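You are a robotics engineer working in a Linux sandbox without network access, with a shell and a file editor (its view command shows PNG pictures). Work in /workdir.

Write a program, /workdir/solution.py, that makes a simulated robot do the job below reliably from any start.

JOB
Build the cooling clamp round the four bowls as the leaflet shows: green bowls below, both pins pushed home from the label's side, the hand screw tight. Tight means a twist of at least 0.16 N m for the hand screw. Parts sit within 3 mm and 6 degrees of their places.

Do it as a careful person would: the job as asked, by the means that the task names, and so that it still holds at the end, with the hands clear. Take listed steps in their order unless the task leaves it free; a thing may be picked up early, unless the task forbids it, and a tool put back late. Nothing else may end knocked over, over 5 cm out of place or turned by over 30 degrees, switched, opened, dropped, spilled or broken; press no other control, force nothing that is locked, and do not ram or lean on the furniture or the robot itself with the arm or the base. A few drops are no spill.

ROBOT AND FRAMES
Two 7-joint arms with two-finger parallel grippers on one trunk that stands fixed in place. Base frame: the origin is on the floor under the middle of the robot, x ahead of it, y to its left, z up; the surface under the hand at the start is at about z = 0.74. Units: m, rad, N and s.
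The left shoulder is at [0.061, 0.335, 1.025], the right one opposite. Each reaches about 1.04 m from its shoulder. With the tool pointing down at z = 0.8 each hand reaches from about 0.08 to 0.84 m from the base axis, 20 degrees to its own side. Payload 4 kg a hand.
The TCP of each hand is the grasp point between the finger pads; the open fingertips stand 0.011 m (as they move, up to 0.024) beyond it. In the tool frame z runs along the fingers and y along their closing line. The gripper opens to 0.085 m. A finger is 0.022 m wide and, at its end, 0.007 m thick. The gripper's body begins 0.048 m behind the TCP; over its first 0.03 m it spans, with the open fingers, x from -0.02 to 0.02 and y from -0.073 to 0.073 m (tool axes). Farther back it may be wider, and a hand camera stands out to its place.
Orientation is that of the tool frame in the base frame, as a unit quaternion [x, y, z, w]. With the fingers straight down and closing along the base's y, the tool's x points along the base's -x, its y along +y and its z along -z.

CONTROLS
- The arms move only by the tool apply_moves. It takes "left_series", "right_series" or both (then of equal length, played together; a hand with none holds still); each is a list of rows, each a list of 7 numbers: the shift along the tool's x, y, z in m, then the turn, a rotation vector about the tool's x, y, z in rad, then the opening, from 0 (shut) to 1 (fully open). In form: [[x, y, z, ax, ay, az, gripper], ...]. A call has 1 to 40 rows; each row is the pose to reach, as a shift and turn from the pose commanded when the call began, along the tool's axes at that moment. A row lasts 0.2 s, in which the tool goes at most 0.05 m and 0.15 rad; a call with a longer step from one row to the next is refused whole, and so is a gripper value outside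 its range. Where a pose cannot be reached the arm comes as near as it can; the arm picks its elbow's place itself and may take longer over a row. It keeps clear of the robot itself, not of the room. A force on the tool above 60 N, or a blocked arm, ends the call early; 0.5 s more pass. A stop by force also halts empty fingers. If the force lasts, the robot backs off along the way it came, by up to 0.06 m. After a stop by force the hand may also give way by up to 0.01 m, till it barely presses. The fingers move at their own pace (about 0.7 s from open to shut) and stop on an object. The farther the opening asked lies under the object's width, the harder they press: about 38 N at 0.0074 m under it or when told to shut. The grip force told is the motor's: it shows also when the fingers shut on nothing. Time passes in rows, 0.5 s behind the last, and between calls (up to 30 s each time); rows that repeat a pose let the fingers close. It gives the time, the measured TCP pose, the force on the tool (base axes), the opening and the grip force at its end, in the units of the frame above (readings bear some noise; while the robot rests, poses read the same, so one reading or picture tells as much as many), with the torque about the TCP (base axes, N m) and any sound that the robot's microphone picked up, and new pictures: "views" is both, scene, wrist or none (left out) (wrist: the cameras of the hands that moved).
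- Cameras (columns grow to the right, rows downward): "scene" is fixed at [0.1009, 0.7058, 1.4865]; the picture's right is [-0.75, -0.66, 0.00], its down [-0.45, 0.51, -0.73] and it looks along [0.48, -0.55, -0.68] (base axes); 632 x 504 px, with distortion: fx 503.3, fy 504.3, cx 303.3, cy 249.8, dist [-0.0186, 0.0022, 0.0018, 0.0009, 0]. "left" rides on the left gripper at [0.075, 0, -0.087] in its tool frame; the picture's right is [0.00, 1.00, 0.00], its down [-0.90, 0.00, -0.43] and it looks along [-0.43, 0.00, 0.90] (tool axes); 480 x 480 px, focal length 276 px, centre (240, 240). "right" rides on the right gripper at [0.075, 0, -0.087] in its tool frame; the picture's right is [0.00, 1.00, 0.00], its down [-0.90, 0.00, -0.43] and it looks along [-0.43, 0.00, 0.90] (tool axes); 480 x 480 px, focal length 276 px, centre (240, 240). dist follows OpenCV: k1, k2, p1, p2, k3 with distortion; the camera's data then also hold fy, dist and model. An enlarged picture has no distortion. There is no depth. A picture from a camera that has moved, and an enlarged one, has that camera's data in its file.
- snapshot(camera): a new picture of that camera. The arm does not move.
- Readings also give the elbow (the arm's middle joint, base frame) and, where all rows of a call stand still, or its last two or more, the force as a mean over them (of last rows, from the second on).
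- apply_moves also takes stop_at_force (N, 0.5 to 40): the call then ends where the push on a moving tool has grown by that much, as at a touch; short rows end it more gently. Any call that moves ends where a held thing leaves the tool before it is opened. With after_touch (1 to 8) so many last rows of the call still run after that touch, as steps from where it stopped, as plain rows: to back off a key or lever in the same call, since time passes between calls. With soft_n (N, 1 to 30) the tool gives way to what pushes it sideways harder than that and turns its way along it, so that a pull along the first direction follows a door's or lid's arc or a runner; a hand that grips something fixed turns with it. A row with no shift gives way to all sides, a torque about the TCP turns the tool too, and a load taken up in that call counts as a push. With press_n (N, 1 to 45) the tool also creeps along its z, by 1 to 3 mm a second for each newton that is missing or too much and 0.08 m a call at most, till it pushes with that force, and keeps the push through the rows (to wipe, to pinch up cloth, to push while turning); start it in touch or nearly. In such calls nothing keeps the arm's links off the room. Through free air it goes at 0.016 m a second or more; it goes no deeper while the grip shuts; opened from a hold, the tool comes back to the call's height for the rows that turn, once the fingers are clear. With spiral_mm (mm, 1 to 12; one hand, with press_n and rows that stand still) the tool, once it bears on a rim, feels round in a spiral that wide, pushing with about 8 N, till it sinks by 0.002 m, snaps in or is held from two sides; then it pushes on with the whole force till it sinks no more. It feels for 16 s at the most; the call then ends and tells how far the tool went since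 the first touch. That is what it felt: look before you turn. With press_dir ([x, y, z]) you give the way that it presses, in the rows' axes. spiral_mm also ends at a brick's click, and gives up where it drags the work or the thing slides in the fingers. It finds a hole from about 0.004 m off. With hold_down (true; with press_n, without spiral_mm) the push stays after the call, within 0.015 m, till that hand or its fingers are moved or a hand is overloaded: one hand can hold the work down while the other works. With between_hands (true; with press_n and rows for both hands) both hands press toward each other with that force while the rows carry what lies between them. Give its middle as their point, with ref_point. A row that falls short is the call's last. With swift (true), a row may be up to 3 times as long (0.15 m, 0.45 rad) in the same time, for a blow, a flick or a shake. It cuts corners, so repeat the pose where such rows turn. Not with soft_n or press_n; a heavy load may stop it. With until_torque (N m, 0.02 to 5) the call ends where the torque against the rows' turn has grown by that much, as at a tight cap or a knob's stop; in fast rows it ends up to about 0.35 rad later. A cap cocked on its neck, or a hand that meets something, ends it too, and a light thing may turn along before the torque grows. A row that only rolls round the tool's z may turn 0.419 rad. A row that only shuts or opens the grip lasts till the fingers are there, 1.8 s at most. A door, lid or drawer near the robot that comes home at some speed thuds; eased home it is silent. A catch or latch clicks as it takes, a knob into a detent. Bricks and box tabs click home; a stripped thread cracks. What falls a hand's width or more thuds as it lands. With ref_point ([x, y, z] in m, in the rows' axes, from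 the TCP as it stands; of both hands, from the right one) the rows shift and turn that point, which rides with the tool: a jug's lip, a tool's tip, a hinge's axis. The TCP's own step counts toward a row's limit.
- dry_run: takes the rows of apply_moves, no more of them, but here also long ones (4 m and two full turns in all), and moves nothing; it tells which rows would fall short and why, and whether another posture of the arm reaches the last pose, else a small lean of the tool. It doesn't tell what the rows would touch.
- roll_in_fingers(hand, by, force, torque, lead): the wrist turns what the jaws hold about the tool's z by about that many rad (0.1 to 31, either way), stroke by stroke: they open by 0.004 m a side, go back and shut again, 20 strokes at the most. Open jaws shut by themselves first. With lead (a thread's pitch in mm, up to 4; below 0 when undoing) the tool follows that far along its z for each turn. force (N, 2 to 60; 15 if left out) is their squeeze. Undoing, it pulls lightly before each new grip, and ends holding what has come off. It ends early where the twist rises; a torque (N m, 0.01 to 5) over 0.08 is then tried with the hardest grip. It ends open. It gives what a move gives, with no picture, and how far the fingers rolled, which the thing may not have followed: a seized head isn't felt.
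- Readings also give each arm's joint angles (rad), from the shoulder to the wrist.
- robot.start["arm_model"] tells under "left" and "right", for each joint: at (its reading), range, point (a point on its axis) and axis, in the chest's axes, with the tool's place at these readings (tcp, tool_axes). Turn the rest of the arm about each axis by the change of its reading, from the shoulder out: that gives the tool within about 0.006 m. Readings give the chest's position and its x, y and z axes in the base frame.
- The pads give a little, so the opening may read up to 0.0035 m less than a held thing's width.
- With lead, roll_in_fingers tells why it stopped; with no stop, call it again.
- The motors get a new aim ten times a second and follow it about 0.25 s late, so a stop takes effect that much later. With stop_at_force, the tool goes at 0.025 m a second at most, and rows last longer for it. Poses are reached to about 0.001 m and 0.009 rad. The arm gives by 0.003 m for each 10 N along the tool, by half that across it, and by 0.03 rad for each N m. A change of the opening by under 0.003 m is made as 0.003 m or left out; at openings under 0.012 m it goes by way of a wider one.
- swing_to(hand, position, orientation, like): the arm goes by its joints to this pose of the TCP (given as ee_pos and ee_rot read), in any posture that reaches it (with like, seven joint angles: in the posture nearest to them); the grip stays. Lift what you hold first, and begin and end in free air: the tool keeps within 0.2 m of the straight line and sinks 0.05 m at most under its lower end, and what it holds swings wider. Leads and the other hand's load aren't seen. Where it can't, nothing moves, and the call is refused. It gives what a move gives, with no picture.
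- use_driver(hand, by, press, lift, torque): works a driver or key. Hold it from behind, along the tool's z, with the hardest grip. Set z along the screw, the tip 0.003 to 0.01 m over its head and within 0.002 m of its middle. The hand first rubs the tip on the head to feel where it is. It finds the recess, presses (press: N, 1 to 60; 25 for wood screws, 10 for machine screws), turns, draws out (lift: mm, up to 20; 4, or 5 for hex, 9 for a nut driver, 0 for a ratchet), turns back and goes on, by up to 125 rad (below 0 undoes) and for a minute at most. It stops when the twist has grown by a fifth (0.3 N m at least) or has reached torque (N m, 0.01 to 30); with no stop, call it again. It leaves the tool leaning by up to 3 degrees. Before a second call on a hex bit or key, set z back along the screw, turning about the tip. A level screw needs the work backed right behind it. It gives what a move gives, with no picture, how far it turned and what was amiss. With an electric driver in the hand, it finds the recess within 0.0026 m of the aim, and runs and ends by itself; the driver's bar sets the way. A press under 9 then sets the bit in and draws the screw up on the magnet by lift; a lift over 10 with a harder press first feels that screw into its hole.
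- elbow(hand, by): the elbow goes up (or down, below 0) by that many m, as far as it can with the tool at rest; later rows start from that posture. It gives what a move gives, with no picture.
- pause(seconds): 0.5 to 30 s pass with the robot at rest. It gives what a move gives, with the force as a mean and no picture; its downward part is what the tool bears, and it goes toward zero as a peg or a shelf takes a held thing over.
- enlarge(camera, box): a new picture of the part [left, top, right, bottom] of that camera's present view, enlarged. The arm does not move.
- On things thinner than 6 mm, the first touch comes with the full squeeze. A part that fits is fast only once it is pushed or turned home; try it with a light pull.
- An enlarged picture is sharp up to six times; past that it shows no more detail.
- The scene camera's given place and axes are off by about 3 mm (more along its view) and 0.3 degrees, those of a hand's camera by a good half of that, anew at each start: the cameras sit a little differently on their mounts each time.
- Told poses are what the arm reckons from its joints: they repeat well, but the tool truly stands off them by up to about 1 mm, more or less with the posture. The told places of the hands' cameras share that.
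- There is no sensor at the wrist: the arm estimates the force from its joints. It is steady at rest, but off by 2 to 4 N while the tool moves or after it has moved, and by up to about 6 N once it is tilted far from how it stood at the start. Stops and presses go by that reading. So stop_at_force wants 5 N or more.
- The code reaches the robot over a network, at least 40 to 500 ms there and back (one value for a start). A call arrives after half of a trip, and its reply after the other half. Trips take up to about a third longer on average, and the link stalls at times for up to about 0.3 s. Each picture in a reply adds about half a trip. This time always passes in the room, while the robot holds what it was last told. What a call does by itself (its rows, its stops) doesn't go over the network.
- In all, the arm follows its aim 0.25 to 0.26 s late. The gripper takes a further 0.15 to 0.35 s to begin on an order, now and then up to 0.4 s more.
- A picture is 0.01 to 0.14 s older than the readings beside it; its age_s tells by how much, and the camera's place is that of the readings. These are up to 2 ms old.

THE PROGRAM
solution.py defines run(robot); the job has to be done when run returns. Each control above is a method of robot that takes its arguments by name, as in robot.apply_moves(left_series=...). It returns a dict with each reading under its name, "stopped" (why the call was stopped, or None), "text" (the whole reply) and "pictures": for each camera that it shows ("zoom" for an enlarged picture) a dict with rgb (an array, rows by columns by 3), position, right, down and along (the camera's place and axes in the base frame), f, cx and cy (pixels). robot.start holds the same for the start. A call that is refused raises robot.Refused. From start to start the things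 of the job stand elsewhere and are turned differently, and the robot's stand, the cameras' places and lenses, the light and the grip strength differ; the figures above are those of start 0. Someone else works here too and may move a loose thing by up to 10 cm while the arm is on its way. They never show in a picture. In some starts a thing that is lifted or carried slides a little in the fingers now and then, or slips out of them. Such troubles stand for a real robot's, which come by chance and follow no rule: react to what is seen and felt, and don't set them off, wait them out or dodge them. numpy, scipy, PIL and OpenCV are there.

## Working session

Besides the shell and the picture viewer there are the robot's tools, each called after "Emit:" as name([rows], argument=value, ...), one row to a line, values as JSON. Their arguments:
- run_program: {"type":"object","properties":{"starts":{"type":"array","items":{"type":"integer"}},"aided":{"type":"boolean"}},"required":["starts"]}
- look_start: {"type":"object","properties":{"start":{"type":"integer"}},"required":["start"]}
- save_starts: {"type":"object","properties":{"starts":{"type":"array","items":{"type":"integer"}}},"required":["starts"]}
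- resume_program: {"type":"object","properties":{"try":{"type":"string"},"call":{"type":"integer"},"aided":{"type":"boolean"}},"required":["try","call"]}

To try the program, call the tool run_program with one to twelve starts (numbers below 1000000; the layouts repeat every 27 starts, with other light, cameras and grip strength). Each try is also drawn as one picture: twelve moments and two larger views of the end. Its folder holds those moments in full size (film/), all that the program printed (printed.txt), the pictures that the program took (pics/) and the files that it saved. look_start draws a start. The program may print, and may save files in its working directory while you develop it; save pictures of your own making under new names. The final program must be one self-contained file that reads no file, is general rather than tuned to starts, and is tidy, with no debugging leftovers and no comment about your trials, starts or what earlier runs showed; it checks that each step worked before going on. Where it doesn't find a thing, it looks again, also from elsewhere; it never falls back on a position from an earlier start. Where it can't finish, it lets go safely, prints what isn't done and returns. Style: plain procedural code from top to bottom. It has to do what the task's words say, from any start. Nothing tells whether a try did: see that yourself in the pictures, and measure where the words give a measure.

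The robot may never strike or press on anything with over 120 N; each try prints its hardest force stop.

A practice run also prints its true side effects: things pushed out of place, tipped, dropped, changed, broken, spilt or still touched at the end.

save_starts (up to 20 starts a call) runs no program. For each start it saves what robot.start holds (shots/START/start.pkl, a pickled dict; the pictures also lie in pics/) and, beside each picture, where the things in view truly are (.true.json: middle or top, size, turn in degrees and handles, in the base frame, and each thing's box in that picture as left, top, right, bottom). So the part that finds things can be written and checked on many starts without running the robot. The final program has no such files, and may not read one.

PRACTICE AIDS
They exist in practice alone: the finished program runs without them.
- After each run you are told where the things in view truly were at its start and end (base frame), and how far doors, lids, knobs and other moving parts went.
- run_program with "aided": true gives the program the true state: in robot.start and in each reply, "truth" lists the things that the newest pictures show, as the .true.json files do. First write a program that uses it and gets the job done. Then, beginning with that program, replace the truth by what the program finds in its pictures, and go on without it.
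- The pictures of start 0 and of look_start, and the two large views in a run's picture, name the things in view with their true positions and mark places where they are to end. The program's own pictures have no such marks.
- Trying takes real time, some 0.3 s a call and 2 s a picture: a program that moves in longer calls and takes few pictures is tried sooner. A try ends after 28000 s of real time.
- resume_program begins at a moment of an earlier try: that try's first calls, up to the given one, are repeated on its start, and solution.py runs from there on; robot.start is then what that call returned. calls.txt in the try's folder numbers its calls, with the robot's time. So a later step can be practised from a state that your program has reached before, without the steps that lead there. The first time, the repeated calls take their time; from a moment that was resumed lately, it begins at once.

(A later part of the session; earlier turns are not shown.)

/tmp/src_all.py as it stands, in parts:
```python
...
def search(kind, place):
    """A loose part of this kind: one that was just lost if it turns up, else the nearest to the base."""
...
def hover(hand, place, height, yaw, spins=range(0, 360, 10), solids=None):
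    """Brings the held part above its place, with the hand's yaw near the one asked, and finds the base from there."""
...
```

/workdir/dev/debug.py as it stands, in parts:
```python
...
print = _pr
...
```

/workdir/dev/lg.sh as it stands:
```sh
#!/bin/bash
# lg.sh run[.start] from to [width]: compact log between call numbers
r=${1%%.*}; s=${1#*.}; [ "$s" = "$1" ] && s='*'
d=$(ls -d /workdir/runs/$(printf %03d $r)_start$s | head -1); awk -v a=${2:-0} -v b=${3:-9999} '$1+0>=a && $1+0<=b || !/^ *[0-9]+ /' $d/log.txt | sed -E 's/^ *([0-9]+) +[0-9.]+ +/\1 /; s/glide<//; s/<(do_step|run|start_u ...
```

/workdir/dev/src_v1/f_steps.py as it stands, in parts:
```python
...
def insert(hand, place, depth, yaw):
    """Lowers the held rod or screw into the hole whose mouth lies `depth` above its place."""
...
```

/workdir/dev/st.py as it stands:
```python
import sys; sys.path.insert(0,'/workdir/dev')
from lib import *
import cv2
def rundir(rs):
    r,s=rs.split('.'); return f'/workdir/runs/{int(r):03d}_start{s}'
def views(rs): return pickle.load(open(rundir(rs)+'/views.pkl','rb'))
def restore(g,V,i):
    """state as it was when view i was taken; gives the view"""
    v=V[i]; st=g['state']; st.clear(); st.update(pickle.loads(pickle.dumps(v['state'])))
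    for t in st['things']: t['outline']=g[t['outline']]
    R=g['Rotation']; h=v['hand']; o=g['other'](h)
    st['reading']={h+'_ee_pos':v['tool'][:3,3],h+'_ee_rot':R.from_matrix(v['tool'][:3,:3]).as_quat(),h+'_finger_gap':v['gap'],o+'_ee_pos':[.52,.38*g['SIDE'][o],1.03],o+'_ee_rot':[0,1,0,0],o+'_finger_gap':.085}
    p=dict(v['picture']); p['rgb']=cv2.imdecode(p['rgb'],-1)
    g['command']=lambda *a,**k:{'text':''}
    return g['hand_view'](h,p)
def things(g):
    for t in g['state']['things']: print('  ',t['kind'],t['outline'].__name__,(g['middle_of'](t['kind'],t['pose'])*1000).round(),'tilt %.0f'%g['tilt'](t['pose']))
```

```bash
cd /workdir; for s in 5 11; do echo "--- $s"; n=$(grep -n "not quite" runs/020_start$s/log.txt | head -1 | cut -d: -f1); sed -n "$((n-19)),$((n))p" runs/020_start$s/log.txt | sed -E 's/^ *([0-9]+) +[0-9.]+ +/\1 /; s/glide<//; s/<(do_step|run|build_in)//g; s/fit_base<//' | cut -c1-170; done; echo; grep -n "did not get hold of the former" runs/020_start11/log.txt;  grep -n "does not go down" runs/020_start7/log.txt
```

```text
--- 5
277 fit former measure_load<hover<put_former v [94] sup 0.85 moved [0.5 -0.0 -1.1] 1.4deg tilt 0.9 err [-1.3 -0.2 1.0] truth [546 81 856] y-89 t0
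278 R settle<put_former 3 [543.3 81.2 863.6] yaw -0 F [0.1 0.6 -0.1] gap 35.9/36  
279 R settle<put_former 2 [543.9 80.5 863.5] yaw -0 F [1.0 0.6 -0.4] gap 35.9/36  
280 fit former measure_load<put_former v [95] sup 0.92 moved [0.1 0.0 0.4] 0.2deg tilt 0.2 err [-0.6 0.3 0.7] truth [545 80 836] y-89 t1
280 fit former measure_load<put_former v [95] sup 0.92 moved [0.1 0.0 0.4] 0.3deg tilt 0.2 err [-0.6 0.3 0.8] truth [545 80 836] y-89 t1
281 R settle<put_former 2 [544.4 81.0 860.1] yaw -0 F [-0.4 0.0 -0.7] gap 35.9/36  
282 R settle<put_former 2 [544.8 81.3 859.4] yaw -0 F [-0.6 0.4 -1.4] gap 35.9/36  
283 R lower<put_former 15 [544.1 81.2 836.4] yaw -0 F [0.5 -0.9 4.7] gap 35.9/36  
284 R put_former 25 [543.1 78.0 836.1] yaw -0 F [-0.5 1.5 3.5] gap 35.9/36  
285 R put_former 6 [546.5 80.4 836.1] yaw -0 F [-0.6 0.9 3.3] gap 35.9/35  
286 R settle<put_former 2 [543.2 81.2 837.2] yaw -0 F [0.1 0.5 0.1] gap 35.9/36  
287 R settle<put_former 2 [544.0 80.6 838.0] yaw -0 F [0.4 0.0 -0.6] gap 35.9/36  
288 R lower<put_former 4 [545.0 81.2 836.0] yaw -0 F [-0.3 0.2 3.6] gap 35.9/36  
289 R set_gap<let_go<put_former 4 [544.4 80.5 834.2] yaw -0 F [0.8 -0.3 0.4] gap 50.0/0  
290 R let_go<put_former 6 [544.8 80.8 873.8] yaw -0 F [-0.4 0.1 -0.8] gap 50.0/0  
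292 R travel<go_to_see 19 [558.8 29.2 889.9] yaw -75 F [0.4 0.7 -0.1] gap 84.8/0 J[0.4 0.8 -0.3 1.1 0.0 1.1 1.3] 
293 fit base update_base<inspect v [96] sup 1.00 moved [0.4 0.0 -0.1] 0.0deg tilt 0.0 err [-0.1 0.8 0.7] truth [545 80 815] y-90 t0
294 fit former measure<inspect v [97] sup 1.00 moved [1.0 0.8 1.4] 0.4deg tilt 0.4 err [0.1 0.8 1.1] truth [546 81 809] y-89 t0
294 fit gold bowl stack_centred v [97] sup 1.00 moved [2.3 0.4 1.1] 0.4deg tilt 0.4 err [0.3 0.2 -0.3] truth [547 81 794] y-7 t0
294 PRINT The former is not quite in its place.
--- 11
328 fit former measure_load<hover<put_former v [105] sup 0.84 moved [1.2 0.0 0.1] 2.1deg tilt 2.0 err [-1.4 -0.1 1.0] truth [546 81 858] y-87 t1
328 fit former measure_load<hover<put_former v [105] sup 0.84 moved [1.2 0.1 0.1] 2.2deg tilt 2.1 err [-1.4 -0.1 1.0] truth [546 81 858] y-87 t1
329 R settle<put_former 3 [545.0 80.1 862.3] yaw -0 F [-0.5 -0.7 -0.1] gap 36.0/35  
330 R settle<put_former 2 [543.6 80.9 864.2] yaw -0 F [0.4 -0.3 -0.8] gap 36.0/34  
331 fit former measure_load<put_former v [106] sup 0.89 moved [-0.1 -0.1 0.1] 0.1deg tilt 0.1 err [-1.0 -0.2 1.3] truth [545 81 836] y-87 t1
331 fit former measure_load<put_former v [106] sup 0.89 moved [-0.1 -0.1 0.1] 0.1deg tilt 0.2 err [-1.1 -0.2 1.3] truth [545 81 836] y-87 t1
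332 R settle<put_former 2 [544.4 79.8 857.9] yaw -0 F [0.0 1.3 -0.4] gap 36.0/35  
333 R settle<put_former 2 [543.6 80.9 859.4] yaw -0 F [-0.7 -0.1 -0.4] gap 36.0/35  
334 R lower<put_former 16 [544.8 80.7 835.2] yaw -0 F [0.0 0.3 6.5] gap 36.0/35  
335 R put_former 25 [543.1 78.0 834.9] yaw 0 F [-0.2 0.4 3.0] gap 36.0/35  
336 R put_former 6 [546.7 78.9 835.2] yaw -0 F [0.8 -0.2 1.2] gap 36.0/35  
337 R settle<put_former 2 [543.9 81.1 836.0] yaw -0 F [1.5 -0.2 -1.0] gap 36.0/35  
338 R settle<put_former 2 [544.9 80.5 837.2] yaw -0 F [1.3 -0.1 -1.4] gap 36.0/34  
339 R lower<put_former 4 [544.4 80.2 835.0] yaw -0 F [1.9 0.0 2.8] gap 36.0/35  
340 R set_gap<let_go<put_former 4 [543.9 80.1 832.7] yaw -0 F [-0.5 -1.0 -0.2] gap 50.1/0  
341 R let_go<put_former 6 [543.5 79.8 872.1] yaw -0 F [0.5 1.5 0.1] gap 50.1/0  
343 R travel<go_to_see 19 [559.0 25.5 887.4] yaw -75 F [0.9 -0.3 1.0] gap 84.8/0 J[0.5 0.8 -0.1 1.2 -0.2 1.1 1.4] 
344 fit base update_base<inspect v [107] sup 0.93 moved [0.2 0.0 -0.1] 0.0deg tilt 0.0 err [-0.2 0.3 -0.1] truth [545 80 815] y-90 t0
345 fit former measure<inspect v [108] sup 1.00 moved [1.3 2.3 -0.3] 0.5deg tilt 0.5 err [-0.1 0.4 0.7] truth [546 82 807] y-86 t0
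345 PRINT The former is not quite in its place.

301:304  495.0 PRINT Trying again: the fingers did not get hold of the former.
140:128  226.0 PRINT Trying again: the part does not go down to its place.
177:162  278.7 PRINT Trying again: the part does not go down to its place.
```

```bash
cd /workdir; dev/lg.sh 20.11 296 304 170; echo; dev/lg.sh 20.7 108 130 170; python3 - <<'E'
import sys; sys.path.insert(0,'/workdir/dev')
from st import *
for s in (3,5,6,7,8,9,11):
    V=views(f'20.{s}')
    for v in V:
        if any('stack_centred' in f[-1] or f[0]=='former' and 'inspect' in f[-1] for f in v['fits']):
            T=v['truth']; b=[t['centre'] for t in T if t['name']=='clamp base']
            print(s,v['call'],b,[(t['name'][:5],(np.array(t['centre'])*1000).round().tolist()) for t in T if 'bowl' in t['name'] or 'former' in t['name']])
E
```

```text
297 R travel<fetch 6 [642.2 -170.4 887] yaw 0 F [-1 1.1 0.5] gap 60.5/0 J[0.2 0.7 -0.2 1.4 0.3 0.9 2.6] 
298 fit former measure<fetch<build_in v [96] sup 0.96 moved [-0.8 0.2 -0.2] 0.7deg tilt 0.5 err [-0.7 0.3 1.1] truth [625 -170 780] y-90 t0
298 fit former measure<fetch<build_in v [95, 96] sup 0.97 moved [0.1 0 0] 0.1deg tilt 0.5 err [-0.5 0.4 1.1] truth [625 -170 780] y-90 t0
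299 R fetch<build_in 4 [615.2 -169.2 846.6] yaw -0 F [1.7 1.2 0.6] gap 60.5/0  
300 R settle<fetch 2 [617.7 -169.4 837.9] yaw -0 F [1.7 0.3 0] gap 60.5/0  
301 R fetch<build_in 9 [624 -169 807.5] yaw 0 F [1.4 0.2 1.3] gap 60.5/0  
302 R set_gap<fetch<build_in 4 [623.9 -169 807.4] yaw 0 F [1.4 0.3 1.3] gap 0/28  
303 R set_gap<fetch<build_in 4 [623.9 -169 807.4] yaw 0 F [1.5 0.2 1.1] gap 60.8/0  
304 R fetch<build_in 5 [613.4 -169.5 856] yaw -0 F [-0.6 0.5 1] gap 60.8/0  
304 PRINT Trying again: the fingers did not get hold of the former.

108 fit rod measure_load<thread_on<build_in v [44] sup 0.76 moved [0.6 -1.3 0.1] 0.6deg tilt 0.3 err [0.7 0.1 -8.3] truth [493 131 840] y-149 t11
108 fit rod measure_load<thread_on<build_in v [44] sup 0.74 moved [0.9 -1.7 -0.2] 0.2deg tilt 0.2 err [1.1 -0.5 -8.7] truth [493 131 840] y-149 t11
108 fit rod measure_load<thread_on<build_in v [44] sup 0.74 moved [1.1 -2 -0.8] 0.8deg tilt 1.1 err [1.6 -1.4 -9.2] truth [493 131 840] y-149 t11
108 fit rod measure_load<thread_on<build_in v [44] sup 0.69 moved [-6.8 11.4 4.8] 17.8deg tilt 18.1 err [-0.8 2.5 -5.5] truth [493 131 840] y-149 t11
109 R settle<thread_on 2 [490.2 138.4 874.1] yaw -60 F [0 1.5 -3.9] gap 10.1/39  
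110 R settle<thread_on 2 [489.9 139.6 874.3] yaw -60 F [0.1 1.3 -4.2] gap 10.1/39  
111 R lower<thread_on 17 [490.1 139.1 860.2] yaw -60 F [-0.7 0.6 -2.7] gap 10.1/39  !! ["stopped in row 12 (right hand): the force on the tool changed by as much as was a
112 R thread_on 5 [490.1 138.9 878.5] yaw -60 F [-0.8 0.5 -6.1] gap 10.1/39  
113 fit base update_base<thread_on v [45] sup 0.96 moved [0.2 0 0.1] err [0.6 1.3 1.7] truth [545 80 815] y-90 t0
114 R settle<thread_on 2 [490.4 138 877.2] yaw -60 F [-0.9 0.6 -5.1] gap 10.1/39  
115 R settle<thread_on 2 [490.1 138.8 876.8] yaw -60 F [-0.9 0.7 -5.2] gap 10.1/38  
116 fit rod measure_load<thread_on<build_in v [46] sup 0.82 moved [0.5 -0.7 -0.4] 0.4deg tilt 0.3 err [0.9 -0.5 -8.8] truth [493 133 840] y-149 t10
116 fit rod measure_load<thread_on<build_in v [46] sup 0.75 moved [0.2 -0 2.1] 0.8deg tilt 1 err [0.9 -0.6 -6.3] truth [493 133 840] y-149 t10
116 fit rod measure_load<thread_on<build_in v [46] sup 0.76 moved [1.6 -2.5 -0.9] 1.3deg tilt 1 err [1.7 -1.8 -9.3] truth [493 133 840] y-149 t10
117 R settle<thread_on 2 [491.1 139.4 874.7] yaw -60 F [-0.9 0.5 -4.4] gap 10.1/39  
118 R settle<thread_on 2 [490.2 138.5 874.9] yaw -60 F [-0.7 0.5 -4.7] gap 10.1/39  
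119 R lower<thread_on 17 [489.6 138.7 860.1] yaw -60 F [-0.8 1.4 -2.4] gap 10.1/39  !! ["stopped in row 12 (right hand): the force on the tool changed by as much as was a
120 R thread_on 5 [489.6 138.4 879.2] yaw -60 F [-0.7 0.9 -4.2] gap 10.1/39  
121 fit base update_base<thread_on v [47] sup 0.95 moved [-0.3 0.1 -0.2] err [0.4 1.3 1.5] truth [545 80 815] y-90 t0
122 R settle<thread_on 2 [490.3 138.7 877] yaw -60 F [-0.5 0.8 -2.5] gap 10.1/39  
123 R settle<thread_on 2 [490.2 138.8 878.1] yaw -60 F [-0.8 1.1 -3.1] gap 10.1/39  
124 fit rod measure_load<thread_on<build_in v [48] sup 0.75 moved [0.9 -1.5 -0.1] 0.9deg tilt 0.6 err [1.7 -2 -7.7] truth [493 134 840] y-149 t10
124 fit rod measure_load<thread_on<build_in v [48] sup 0.77 moved [1.1 -1.8 -0.3] 1.1deg tilt 0.7 err [1.8 -2.2 -7.8] truth [493 134 840] y-149 t10
124 fit rod measure_load<thread_on<build_in v [48] sup 0.77 moved [1.1 -1.8 -0.2] 1.1deg tilt 0.7 err [1.9 -2.2 -7.8] truth [493 134 840] y-149 t10
124 fit rod measure_load<thread_on<build_in v [48] sup 0.73 moved [1.2 -1.9 -0.3] 0.9deg tilt 0.6 err [1.9 -2.3 -7.9] truth [493 134 840] y-149 t10
125 R settle<thread_on 2 [489.7 139.6 875.1] yaw -60 F [-1.2 1.1 -3] gap 10.1/39  
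126 R lower<thread_on 17 [488.6 141 856.4] yaw -60 F [-1.4 3.1 -4.4] gap 10.1/39  !! ["stopped in row 14 (right hand): the force on the tool changed by as much as was ask
127 R thread_on 6 [488.9 139.4 879.7] yaw -60 F [-0.7 0.7 -4.9] gap 10.1/39  
128 fit base update_base<thread_on v [49] sup 0.95 moved [-0 -0.1 -0.3] err [0.3 1.2 1.2] truth [545 80 815] y-90 t0
128 PRINT Trying again: the part does not go down to its place.
130 R travel<hover 18 [486.2 132.3 882.8] yaw 0 F [-1.2 0 -1.3] gap 10.1/39 J[0.7 0.8 -0.6 1.4 1.1 1 1.4] 
3 306 [[0.545, 0.18, 0.815]] [('green', [545.0, 180.0, 783.0]), ('green', [545.0, 180.0, 779.0]), ('gold ', [545.0, 180.0, 787.0]), ('gold ', [545.0, 180.0, 791.0]), ('woode', [546.0, 180.0, 806.0])]
5 294 [[0.545, 0.08, 0.815]] [('green', [547.0, 81.0, 783.0]), ('green', [547.0, 80.0, 779.0]), ('gold ', [547.0, 81.0, 788.0]), ('gold ', [547.0, 81.0, 794.0]), ('woode', [546.0, 81.0, 809.0])]
5 326 [[0.545, 0.08, 0.815]] [('green', [547.0, 81.0, 783.0]), ('green', [547.0, 81.0, 779.0]), ('gold ', [547.0, 81.0, 788.0]), ('gold ', [547.0, 81.0, 793.0]), ('woode', [545.0, 81.0, 809.0])]
6 317 [[0.545, 0.08, 0.815]] [('green', [545.0, 81.0, 783.0]), ('green', [544.0, 81.0, 779.0]), ('gold ', [545.0, 81.0, 787.0]), ('gold ', [545.0, 81.0, 791.0]), ('woode', [546.0, 82.0, 806.0])]
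7 409 [[0.545, 0.08, 0.815]] [('green', [543.0, 80.0, 783.0]), ('green', [543.0, 80.0, 779.0]), ('gold ', [543.0, 80.0, 787.0]), ('gold ', [543.0, 80.0, 791.0]), ('woode', [546.0, 81.0, 806.0])]
8 312 [[0.545, 0.18, 0.815]] [('green', [543.0, 180.0, 784.0]), ('green', [543.0, 180.0, 779.0]), ('gold ', [543.0, 180.0, 788.0]), ('gold ', [543.0, 180.0, 792.0]), ('woode', [546.0, 181.0, 807.0])]
9 313 [[0.545, 0.08, 0.815]] [('green', [543.0, 80.0, 783.0]), ('green', [543.0, 79.0, 779.0]), ('gold ', [543.0, 80.0, 788.0]), ('gold ', [543.0, 80.0, 792.0]), ('woode', [545.0, 80.0, 807.0])]
11 345 [[0.545, 0.08, 0.815]] [('green', [544.0, 81.0, 783.0]), ('green', [544.0, 82.0, 779.0]), ('gold ', [544.0, 81.0, 787.0]), ('gold ', [544.0, 81.0, 791.0]), ('woode', [546.0, 82.0, 807.0])]
11 376 [[0.545, 0.08, 0.815]] [('green', [545.0, 81.0, 783.0]), ('green', [545.0, 81.0, 779.0]), ('gold ', [545.0, 81.0, 787.0]), ('gold ', [545.0, 81.0, 791.0]), ('woode', [545.0, 80.0, 806.0])]
```

```bash
cd /workdir; dev/lg.sh 20.7 92 108 150 | grep -v "fit base"; python3 dev/views.py 20.7 42 43 44 46 cols=4 k=0.8; python3 - <<'E'
import sys; sys.path.insert(0,'/workdir/dev')
from st import *
V=views('20.11')
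for v in V[94:101]: print(v['call'],[(t['centre'],t['yaw']) for t in v['truth'] if 'former' in t['name']])
V=views('20.5')
for v in V[70:110]:
    if 'inspect' in v['who'] and v['picture']['f']>280: print(v['call'],[(t['name'][:5],(np.array(t['centre'])*1000).round().tolist(),t['yaw'],t['tilt']) for t in v['truth'] if 'gold' in t['name'] or 'former' in t['name']])
E
```

```text
92 R set_gap<fetch<build_in 4 [735.8 -204.6 819.6] yaw 0 F [-1.2 0.8 -0.8] gap 10.1/38  
93 R lift<build_in 7 [735.4 -204.2 860.1] yaw 0 F [-0.4 0.7 -1.8] gap 10.1/38  
95 R travel<hover 25 [494.6 131.6 866.3] yaw -60 F [0.8 -0.4 -3.3] gap 10.1/38 J[0.8 1.1 -0.5 0.7 0.7 1.6 0.9] 
97 fit rod measure_load<hover<build_in v [41] sup 0.62 moved [-0.3 0.8 -0.6] 0.3deg tilt 0.4 err [0.1 1.5 6] truth [494 131 829] y-150 t1
97 fit rod measure_load<hover<build_in v [41] sup 0.90 moved [-3.3 6.1 3.7] 6.6deg tilt 6.5 err [-0.9 3.2 10.1] truth [494 131 829] y-150 t1
97 fit rod measure_load<hover<build_in v [41] sup 1.00 moved [-1.4 2.6 -11.3] 3.9deg tilt 3.8 err [0.2 1.2 -4.7] truth [494 131 829] y-150 t1
98 R settle<thread_on 2 [493.2 134.7 872.9] yaw -60 F [-0.8 1.1 -4.7] gap 10.1/38  
99 R settle<thread_on 2 [493.3 134.8 874] yaw -60 F [-0.9 1.3 -5] gap 10.1/39  
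100 fit rod measure_load<thread_on<build_in v [42] sup 0.76 moved [0.7 -1.2 -0] 0.6deg tilt 0.7 err [1 0.3 -4] truth [494 132 836] y-150 t4
100 fit rod measure_load<thread_on<build_in v [42] sup 0.84 moved [1.2 -2.2 -0.3] 1.6deg tilt 1.6 err [1.2 -0.2 -4.3] truth [494 132 836] y-150 t4
100 fit rod measure_load<thread_on<build_in v [42] sup 0.92 moved [-2.8 4.2 -3.4] 6.5deg tilt 6.5 err [-0 1.7 -7.6] truth [494 132 836] y-150 t4
100 fit rod measure_load<thread_on<build_in v [42] sup 0.90 moved [-2.4 3.7 -4.4] 8.3deg tilt 8.2 err [0.9 0.2 -8.8] truth [494 132 836] y-150 t4
101 R settle<thread_on 2 [490 137.5 873.5] yaw -60 F [-0.8 1.5 -5.2] gap 10.1/39  
102 R settle<thread_on 2 [490.8 137.9 873.6] yaw -60 F [-0.5 1.2 -4.9] gap 10.1/39  
103 R lower<thread_on 17 [490.3 138 860.3] yaw -60 F [-0.1 1.4 -2] gap 10.1/39  !! ["stopped in row 11 (right hand): the force on the tool changed by 
104 R thread_on 5 [491 138.1 877.6] yaw -60 F [-0.2 1.5 -5.7] gap 10.1/39  
106 R settle<thread_on 2 [491 138 877.2] yaw -60 F [-0.2 1.4 -5.3] gap 10.1/39  
107 R settle<thread_on 2 [490.1 137.3 876.8] yaw -60 F [0.4 1.4 -4.5] gap 10.1/39  
108 fit rod measure_load<thread_on<build_in v [44] sup 0.76 moved [0.6 -1.3 0.1] 0.6deg tilt 0.3 err [0.7 0.1 -8.3] truth [493 131 840] y-149 t11
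108 fit rod measure_load<thread_on<build_in v [44] sup 0.74 moved [0.9 -1.7 -0.2] 0.2deg tilt 0.2 err [1.1 -0.5 -8.7] truth [493 131 840] y-149 t11
108 fit rod measure_load<thread_on<build_in v [44] sup 0.74 moved [1.1 -2 -0.8] 0.8deg tilt 1.1 err [1.6 -1.4 -9.2] truth [493 131 840] y-149 t11
108 fit rod measure_load<thread_on<build_in v [44] sup 0.69 moved [-6.8 11.4 4.8] 17.8deg tilt 18.1 err [-0.8 2.5 -5.5] truth [493 131 840] y-149 t11
293 [([0.625, -0.17, 0.78], -90.0)]
296 [([0.625, -0.17, 0.78], -90.0)]
298 [([0.625, -0.17, 0.78], -90.0)]
306 [([0.654, -0.265, 0.78], -87.0)]
307 [([0.654, -0.265, 0.78], -87.0)]
308 [([0.654, -0.265, 0.78], -87.0)]
311 [([0.654, -0.265, 0.78], -87.0)]
198 [('gold ', [702.0, 297.0, 769.0], -90.0, 0), ('gold ', [541.0, 498.0, 769.0], -50.0, 0), ('woode', [625.0, -170.0, 780.0], -90.0, 0)]
228 [('gold ', [546.0, 80.0, 791.0], -50.0, 5), ('gold ', [541.0, 498.0, 769.0], -50.0, 0), ('woode', [625.0, -170.0, 780.0], -90.0, 0)]
259 [('gold ', [547.0, 80.0, 789.0], -52.0, 0), ('gold ', [545.0, 79.0, 796.0], -7.0, 4), ('woode', [625.0, -170.0, 780.0], -90.0, 0)]
294 [('gold ', [547.0, 81.0, 788.0], -52.0, 0), ('gold ', [547.0, 81.0, 794.0], -7.0, 0), ('woode', [546.0, 81.0, 809.0], -89.0, 0)]
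326 [('gold ', [547.0, 81.0, 788.0], -51.0, 0), ('gold ', [547.0, 81.0, 793.0], -7.0, 0), ('woode', [545.0, 81.0, 809.0], -89.0, 0)]
```

View /tmp/a.png

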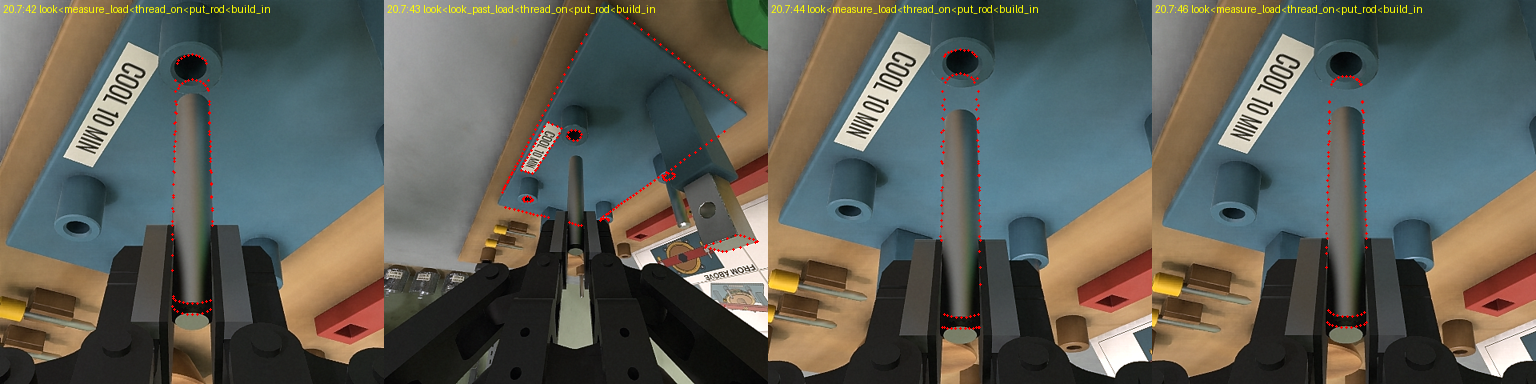

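```bash
cd /workdir; for s in 3 5; do n=$(grep -n "has slipped" runs/020_start$s/log.txt | head -1 | cut -d: -f1); echo "-- $s"; sed -n "$((n-5)),$((n))p" runs/020_start$s/log.txt | sed -E 's/^ *([0-9]+) +[0-9.]+ +/\1 /; s/glide<//; s/<(do_step|run|build_in)//g; s/fit_base<//' | cut -c1-190; done; python3 - <<'E'
import re,glob,collections
import numpy as np
D=collections.defaultdict(list)
for f in sorted(glob.glob('/workdir/runs/020_start*/log.txt')):
    last=None
    for l in open(f):
        if '===== pin 2' in l: break
        m=re.search(r'^ *(\d+).*fit (.+?) measure_load<hover.* v \[(\d+)\] sup ([\d.]+) moved \[(.*?)\] ([\d.]+)deg.*err \[(.*?)\].* t(\d+)',l)
        if m and m.group(3)!=last:
            last=m.group(3); mv=np.array(m.group(5).split(),float); e=np.array(m.group(7).split(),float)
            D[m.group(2).split()[-1]].append((f.split('_start')[1].split('/')[0],m.group(3),float(m.group(4)),mv,e,int(m.group(8))))
for k,L in D.items():
    s=np.array([x[2] for x in L]); print(k,len(L),'sup pct',np.percentile(s,[0,10,50,90]))
    for x in L:
        if np.linalg.norm(x[4]-x[3])>3 or x[2]<0.75: print('    ',x)
E
```

```text
-- 3
317 L settle<fetch 2 [710.6 202.9 809.0] yaw 90 F [2.9 0.6 1.2] gap 53.9/0  
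318 L settle<fetch 2 [709.9 204.0 808.0] yaw 90 F [1.3 -0.1 0.8] gap 53.9/0  
319 L fetch 9 [711.1 188.7 779.0] yaw 90 F [1.9 -0.3 0.7] gap 53.9/0  
320 L set_gap<fetch 4 [710.8 189.0 779.6] yaw 90 F [2.2 -0.4 1.9] gap 31.8/33  
321 L lift 7 [711.3 189.2 815.4] yaw 90 F [1.3 -0.6 0.4] gap 0.0/24  !! ['stopped in row 6 (left hand): the held thing left the tool; the commanded pose is now the measured one']
321 PRINT Trying again: the yoke has slipped out of the fingers.
-- 5
391 L release_clamp<put_pin 4 [544.3 90.7 869.1] yaw 89 F [4.9 -2.9 -2.6] gap 32.1/36  
392 L relax<release_clamp 2 [544.8 90.8 868.8] yaw 89 F [3.0 -0.8 -1.6] gap 32.1/36  
393 L set_gap<release_clamp<put_pin 4 [543.0 90.1 869.0] yaw 89 F [-1.1 2.2 -2.0] gap 51.6/0  
394 L release_clamp<put_pin 6 [543.0 90.4 909.8] yaw 89 F [0.1 1.8 -3.8] gap 51.6/0  
395 L travel<park 20 [522.2 461.0 1031.3] yaw 45 F [-1.2 -0.3 -2.3] gap 51.6/0 J[-0.9 0.9 -1.6 1.3 1.0 1.8 1.9] 
395 PRINT Trying again: the pin has slipped out of the fingers.
rod 50 sup pct [0.62  0.878 0.97  1.   ]
     ('3', '50', 0.86, array([ 1.8, -0. , -0.1]), array([ 1.5, -0.6, -3.2]), 0)
     ('7', '41', 0.62, array([-0.3,  0.8, -0.6]), array([0.1, 1.5, 6. ]), 1)
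     ('7', '51', 0.64, array([-0. , -0.1, -0. ]), array([ 2. ,  0.6, -8.1]), 9)
     ('9', '49', 1.0, array([ 0.6, -0.1,  1.9]), array([ 1.5,  0.8, -1.7]), 0)
bowl 43 sup pct [0.48  0.664 0.92  0.996]
     ('10', '60', 1.0, array([-0.5,  0.3, -0.1]), array([ 2.8,  1.7, -0.3]), 2)
     ('11', '71', 0.96, array([-1.5,  0.9, -0.2]), array([ 1.5,  0.3, -1.1]), 1)
     ('12', '68', 0.92, array([-0.8, -0.5, -0.2]), array([ 1.3,  0.8, -2.1]), 1)
     ('13', '101', 0.57, array([-0.9,  0.8, -1.1]), array([-1. ,  1.2,  4.7]), 4)
     ('17', '81', 0.96, array([0.5, 0.1, 0.6]), array([ 2. ,  1.9, -1.6]), 1)
     ('17', '90', 0.63, array([-0.4,  0.7, -0.1]), array([ 1.5, -1.6, -2.5]), 2)
     ('17', '99', 0.62, array([0.2, 0.6, 0.8]), array([ 2. , -1.9, -1.1]), 1)
     ('3', '59', 0.98, array([-0.3, -2.1,  0.3]), array([ 2.2,  2.6, -1.8]), 2)
     ('3', '68', 0.94, array([-0.7, -1.5,  0.1]), array([ 2.2,  3.4, -1.9]), 2)
     ('3', '77', 0.98, array([-0.1, -1.2,  0.1]), array([ 2.1,  2.8, -1.8]), 2)
     ('3', '86', 0.88, array([-0.4, -1.1, -0. ]), array([ 1.7,  4.2, -1.1]), 2)
     ('5', '58', 0.85, array([-0.2,  1.7,  0.9]), array([ 4.2,  1.8, -2. ]), 3)
     ('5', '67', 0.9, array([-0.9, -0.4, -2.4]), array([-1.5, -0.9,  0.8]), 3)
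     ('5', '85', 0.86, array([-1. ,  1.8, -0.1]), array([ 1.6, -0.2, -1. ]), 1)
     ('6', '67', 0.48, array([-0.7, -0.6, -0.7]), array([0.3, 0.6, 3.8]), 4)
     ('7', '85', 1.0, array([-0.3, -1.7,  0.6]), array([ 2.8,  1.1, -1.9]), 1)
     ('7', '94', 0.87, array([-1. , -0.6, -2.7]), array([-1.5, -1.1,  0.5]), 3)
     ('8', '58', 0.8, array([-1.4, -1.2, -0.3]), array([ 1.5,  0.4, -1.5]), 2)
     ('8', '67', 0.84, array([-0.3, -0.1,  0.3]), array([ 3.3,  0.6, -1.1]), 1)
     ('8', '76', 0.94, array([-0.1, -1.5,  0.4]), array([2.2, 1.5, 0.2]), 1)
     ('8', '85', 0.8, array([ 0.3, -1.9, -0.6]), array([0. , 1.4, 0.3]), 1)
     ('9', '58', 0.94, array([-0.6, -1.6, -1.4]), array([ 1.7,  1.1, -2. ]), 1)
     ('9', '67', 0.62, array([-0.4, -0.4, -1.2]), array([-0.9,  2.5,  0.3]), 2)
former 43 sup pct [0.76  0.822 0.87  0.92 ]
     ('17', '129', 0.86, array([ 0.9, -0.2, -1.2]), array([-1.1, -0.2,  1.1]), 0)
     ('9', '94', 0.84, array([-0.7, -0.1, -2.1]), array([-1.3,  0.2,  1.8]), 0)
yoke 12 sup pct [0.82 0.88 0.88 0.92]
pin 33 sup pct [0.04  0.764 0.9   0.93 ]
     ('10', '173', 0.88, array([-0.5, -0. ,  0.1]), array([  3.7,   0.6, -13.9]), 38)
     ('10', '195', 0.88, array([ 0. , -0.3,  1.1]), array([ 1. , -0.6, -1.9]), 109)
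     ('14', '189', 0.93, array([-0.5,  0.1,  0.8]), array([-0.6, -0.6, -2.8]), 104)
     ('14', '201', 0.76, array([-0.1,  0. ,  1. ]), array([-0.6,  0.5, -4.3]), 89)
     ('3', '182', 0.81, array([-0.1, -0.2,  0. ]), array([-0.5, -0.4, -3.6]), 14)
     ('3', '187', 0.62, array([ 0.1, -0. , -0. ]), array([ 21.8,   4. , -24.4]), 75)
     ('5', '119', 0.04, array([-0.,  0., -0.]), array([ 1.1,  0.2, 14.6]), 17)
     ('9', '171', 0.62, array([ 0.3, -0.1,  1.1]), array([48.7,  9.6,  5. ]), 165)
```

```bash
cd /workdir; dev/lg.sh 20.5 365 390 170 | grep -v "fit base"; python3 dev/views.py 20.5 118 119 120 cols=3 k=0.8
```

```text
365 R travel<fetch 6 [484.5 -104.2 861.9] yaw -2 F [0.4 0.2 1.5] gap 27.5/0 J[0.5 0.5 -0.2 2 0.9 0.4 1.7] 
366 fit pin measure<fetch<build_in v [117] sup 1.00 moved [3 0.2 -0.3] 2.0deg tilt 90.5 err [2.2 0.4 -2.5] truth [519 -105 767] y-90 t0
366 fit pin measure<fetch<build_in v [116, 117] sup 0.96 moved [-0.6 -0 0.5] 0.1deg tilt 90.5 err [1.6 0.4 -2] truth [519 -105 767] y-90 t0
367 R fetch<build_in 4 [465.8 -104.7 815.3] yaw 0 F [0.9 0.7 1] gap 27.5/0  
368 R settle<fetch 2 [469.2 -105.4 808.1] yaw 0 F [0.8 0.6 1.8] gap 27.5/0  
369 R settle<fetch 2 [469.6 -104.7 807.9] yaw -0 F [-0.3 -0.1 0.9] gap 27.5/0  
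370 R fetch<build_in 9 [483 -104.8 779.8] yaw -0 F [0.2 0.4 0.3] gap 27.5/0  
371 R set_gap<fetch<build_in 4 [483 -104.7 780.1] yaw -0 F [0.3 0.3 0.4] gap 12.7/36  
372 R lift<build_in 7 [483.4 -104.8 819.9] yaw -0 F [1 1.6 0.5] gap 12.7/36  
374 R travel<hover 11 [448.6 -22.1 880.9] yaw 0 F [-0.1 0.2 1.9] gap 12.7/36 J[0.7 0.5 -0.3 1.9 0.9 0.6 1.5] 
376 fit pin measure_load<hover<build_in v [119] sup 0.04 moved [-0 0 -0] tilt 90.1 err [1.1 0.2 14.6] truth [485 -22 851] y-90 t17
376 fit pin measure_load<hover<build_in v [119] sup 0.38 moved [-0.8 -0.2 -6] 0.9deg tilt 89.2 err [0.3 0 8.4] truth [485 -22 851] y-90 t17
376 fit pin measure_load<hover<build_in v [119] sup 0.72 moved [5.7 -0.1 -12.8] 9.5deg tilt 80.6 err [6.5 0.1 -0.8] truth [485 -22 851] y-90 t17
376 fit pin measure_load<hover<build_in v [119] sup 0.76 moved [-1.6 -0 -13.6] 28.8deg tilt 61.3 err [-2.5 0.2 -6.7] truth [485 -22 851] y-90 t17
377 L travel<hold_clamp 20 [544.9 91.2 899.1] yaw 90 F [1 -0.8 -1.6] gap 52.4/0 J[-0.5 1.1 -1.4 1.6 0.8 1 0.7] 
378 L settle<hold_clamp 2 [545.9 91 889.8] yaw 90 F [-2 1.1 -1.1] gap 52.4/0  
379 L settle<hold_clamp 2 [545.9 90.9 890] yaw 90 F [-1.4 1.7 -1.6] gap 52.4/0  
380 L hold_clamp 7 [544.7 90.1 868.7] yaw 90 F [-0.9 2.7 -2] gap 52.4/0  
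381 L set_gap<hold_clamp 4 [544.8 90.2 868.9] yaw 90 F [-0.8 2.4 -2.7] gap 32.1/36  
382 L hold_clamp 8 [544.4 90.2 866.5] yaw 90 F [-2.4 5.2 23.7] gap 32.1/36  
383 R settle<push_pin 3 [446.8 -20.7 886.6] yaw 0 F [1.5 0.3 0.6] gap 12.7/36  
384 R settle<push_pin 2 [445.1 -21.5 885.3] yaw -0 F [-0.4 0.5 -0.3] gap 12.7/36  
385 fit pin measure_load<push_pin<build_in v [120] sup 0.92 moved [-0 -0 0.2] 0.1deg tilt 90.2 err [7.5 0.2 0.3] truth [485 -22 862] y-90 t7
385 fit pin measure_load<push_pin<build_in v [120] sup 0.92 moved [-0.4 -0 0.5] 0.7deg tilt 90.9 err [7.1 0.2 0.8] truth [485 -22 862] y-90 t7
387 R settle<push_pin 2 [451.8 -22.2 885.7] yaw -0 F [2.3 -0.5 1.2] gap 12.7/35  
388 R settle<push_pin 2 [451.2 -20.8 884.8] yaw 0 F [0.1 0.1 0.7] gap 12.7/36  
389 R push_pin 22 [503.9 -20.8 884.6] yaw 0 F [0.9 0 0.5] gap 0/29  !! ['stopped in row 18 (right hand): the held thing left the tool; the commanded pose is now the measu
390 L release_clamp 5 [548.5 89.1 867.2] yaw 91 F [8.7 -3.9 -3.5] gap 32.1/36  
```

View /tmp/a.png

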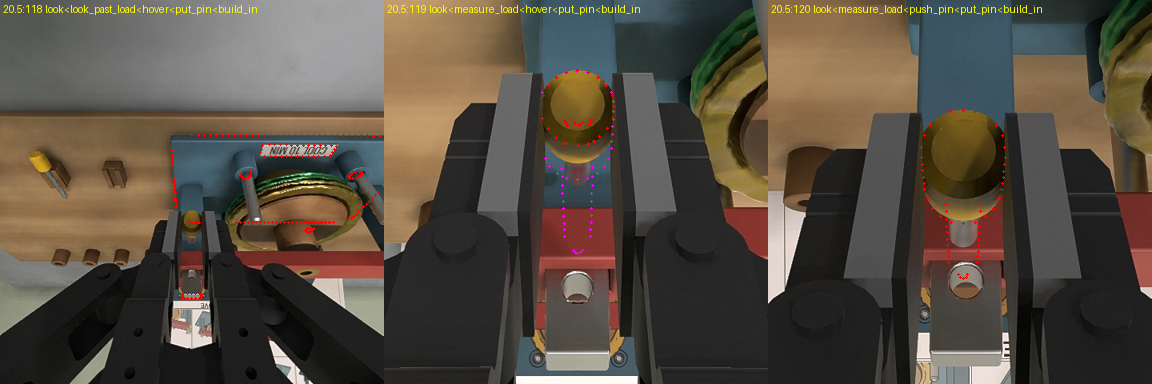

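```bash
cd /workdir; for s in 3 6 7 8 9 10 11 12 13 14 17; do f=runs/020_start$s/log.txt; n=$(grep -n "R glide<push_pin" $f | head -1 | cut -d: -f1); echo "-- $s $(grep 'L glide<hold_clamp' $f | sed -n 2p | grep -o '\[.*gap.*' | cut -c1-70)"; sed -n "${n}p;$((n+1))p;$((n+5))p" $f | sed -E 's/^ *([0-9]+) +[0-9.]+ +/\1 /; s/glide<//; s/<(do_step|run|build_in|put_pin)//g; s/fit pin.*err/err/; s/the force on the tool changed.*//' | cut -c1-130 | tr '\n' '|'; echo; done; python3 - <<'E'
import sys; sys.path.insert(0,'/workdir/dev')
from st import *
for s in (9,6,11):
    V=views(f'20.{s}'); last=None
    for v in V[100:]:
        b=[(tuple(t['centre'][:2]),t['yaw']) for t in v['truth'] if t['name']=='clamp base']
        if b and b!=last: print(s,v['call'],b,v['who'][:40]); last=b
E
```

```text
-- 3 [545.2 190.6 869.6] yaw 90 F [0.6 1.3 28.7] gap 31.8/33  
388 R push_pin 22 [513.3 78.2 876.4] yaw 0 F [-17.2 -4.6 3.6] gap 12.9/33  |389 err [1.0 -0.7 0.1] truth [550 79 862] y-90 t2|390 L relax<release_clamp 5 [548.8 191.1 867.0] yaw 91 F [5.7 0.2 9.1] gap 31.8/33  |
-- 6 [545.3 90.0 869.4] yaw 90 F [-4.0 0.6 28.0] gap 32.0/39  
380 R push_pin 22 [514.8 -22.6 875.2] yaw -0 F [-20.3 -8.3 6.6] gap 12.8/38  |381 err [0.2 -0.8 -1.0] truth [551 -22 862] y-90 t0|382 L relax<release_clamp 5 [548.6 89.2 868.9] yaw 91 F [4.0 -3.7 9.3] gap 32.0/39  |
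-- 7 [545.4 91.7 869.7] yaw 90 F [-0.8 4.6 29.6] gap 31.9/38  
470 R push_pin 22 [514.4 -21.7 876.3] yaw 1 F [-21.1 -3.9 3.2] gap 12.7/39  |471 err [1.3 0.7 0.2] truth [550 -22 862] y-90 t1|472 L relax<release_clamp 5 [548.4 91.4 868.6] yaw 91 F [5.9 -1.6 9.7] gap 31.9/39  |
-- 8 [545.3 192.0 865.8] yaw 90 F [0.6 2.2 25.4] gap 32.0/32  
371 R push_pin 22 [513.4 78.1 876.7] yaw 0 F [-17.7 -4.3 1.4] gap 12.8/32  |372 err [0.7 0.3 -0.4] truth [550 78 862] y-90 t1|373 L relax<release_clamp 4 [548.0 192.1 865.4] yaw 91 F [4.7 -0.4 5.5] gap 32.0/32  |
-- 9 [545.2 91.7 859.8] yaw 90 F [0.4 -1.0 13.0] gap 32.1/20  
375 R push_pin 22 [514.5 -21.0 876.9] yaw 0 F [-19.3 -4.3 6.9] gap 12.9/20  |376 err [1.0 1.0 -0.6] truth [550 -22 862] y-89 t0|377 L relax<release_clamp 3 [548.3 91.7 859.6] yaw 91 F [4.4 0.2 5.1] gap 32.1/20  |
-- 10 [546.2 90.2 867.8] yaw 90 F [-5.4 2.4 26.5] gap 31.9/27  
405 R push_pin 23 [514.6 -22.0 876.5] yaw 0 F [-23.4 -1.6 4.6] gap 12.8/26  |406 err [1.9 -0.3 0.1] truth [550 -22 862] y-90 t0|407 L relax<release_clamp 4 [549.5 90.0 866.0] yaw 91 F [4.1 -2.2 6.5] gap 31.9/27  |
-- 11 [545.3 90.6 870.2] yaw 90 F [-5.8 2.6 29.6] gap 32.0/35  
437 R push_pin 22 [513.2 -22.1 875.6] yaw 0 F [-20.7 -1.6 6.9] gap 12.7/35  |438 err [1.3 -0.1 -0.3] truth [549 -22 862] y-90 t1|439 L relax<release_clamp 5 [547.4 90.1 869.3] yaw 91 F [5.3 -3.3 8.1] gap 32.0/35  |
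-- 12 [544.6 89.7 860.2] yaw 90 F [-0.2 0.7 14.7] gap 32.0/26  
615 R push_pin 22 [513.7 -22.1 875.1] yaw 0 F [-20.9 -5.9 3.6] gap 12.8/26  |616 err [1.8 0.6 -1.4] truth [549 -22 862] y-90 t1|617 L relax<release_clamp 3 [548.3 90.0 858.8] yaw 91 F [4.0 0.9 6.1] gap 32.0/25  |
-- 13 [545.4 41.3 864.9] yaw 90 F [-3.9 1.8 19.8] gap 31.9/25  
653 R push_pin 22 [515.7 -70.4 876.2] yaw 0 F [-17.3 -6.4 6.5] gap 12.9/25  |654 err [2.7 0.5 -0.3] truth [550 -71 862] y-90 t1|655 L relax<release_clamp 3 [548.5 41.6 860.9] yaw 90 F [2.4 -0.5 4.2] gap 31.9/25  |
-- 14 [545.4 -9.9 869.7] yaw 90 F [-2.4 7.3 26.9] gap 31.9/43  
466 R push_pin 22 [513.7 -122.4 876.5] yaw 1 F [-19.8 -2.8 6.3] gap 12.7/43  |467 err [0.9 -0.1 -0.4] truth [550 -122 862] y-89 t0|468 L relax<release_clamp 5 [548.6 -10.3 869.3] yaw 91 F [7.0 -1.2 8.7] gap 31.9/43  |
-- 17 [544.9 141.0 867.9] yaw 90 F [-2.7 4.7 28.0] gap 32.0/32  
651 R push_pin 22 [513.2 27.1 875.2] yaw 1 F [-17.3 -3.5 3.2] gap 13.0/32  |652 err [0.5 -0.1 -0.8] truth [550 28 862] y-89 t1|653 L relax<release_clamp 5 [547.0 140.5 867.2] yaw 91 F [5.4 -0.9 9.2] gap 32.0/32  |
9 320 [((0.545, 0.08), -90.0)] look<look_at<fetch<build_in<do_step
9 376 [((0.548, 0.08), -89.0)] look<measure_load<push_pin<put_pin<build
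9 395 [((0.55, 0.081), -86.0)] look<measure_load<push_pin<put_pin<build
9 459 [((0.557, 0.081), -84.0)] look<measure_load<push_pin<put_pin<build
9 467 [((0.56, 0.082), -80.0)] look<measure_load<push_pin<put_pin<build
9 472 [((0.565, 0.084), -77.0)] look<measure_load<push_pin<put_pin<build
9 490 [((0.557, 0.081), -72.0)] look<measure_load<push_pin<put_pin<build
9 576 [((0.568, 0.087), -67.0)] look<measure_load<push_pin<put_pin<build
9 594 [((0.555, 0.08), -73.0)] look<inspect<build_in<do_step<run
6 324 [((0.545, 0.08), -90.0)] look<look_at<fetch<build_in<do_step
6 381 [((0.548, 0.079), -89.0)] look<measure_load<push_pin<put_pin<build
6 402 [((0.551, 0.08), -86.0)] look<measure_load<push_pin<put_pin<build
6 412 [((0.552, 0.08), -86.0)] look<take_stock<search<build_in<do_step
6 463 [((0.564, 0.082), -82.0)] look<measure_load<push_pin<put_pin<build
6 482 [((0.557, 0.082), -82.0)] look<measure_load<push_pin<put_pin<build
6 812 [((0.557, 0.08), -82.0)] look<inspect<build_in<do_step<run
11 311 [((0.545, 0.08), -90.0)] look<look_at<survey<search<build_in
11 438 [((0.547, 0.08), -89.0)] look<measure_load<push_pin<put_pin<build
11 456 [((0.552, 0.079), -87.0)] look<measure_load<push_pin<put_pin<build
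11 474 [((0.554, 0.081), -86.0)] look<take_stock<search<build_in<do_step
11 523 [((0.562, 0.08), -82.0)] look<measure_load<push_pin<put_pin<build
11 539 [((0.562, 0.084), -78.0)] look<take_stock<search<build_in<do_step
```

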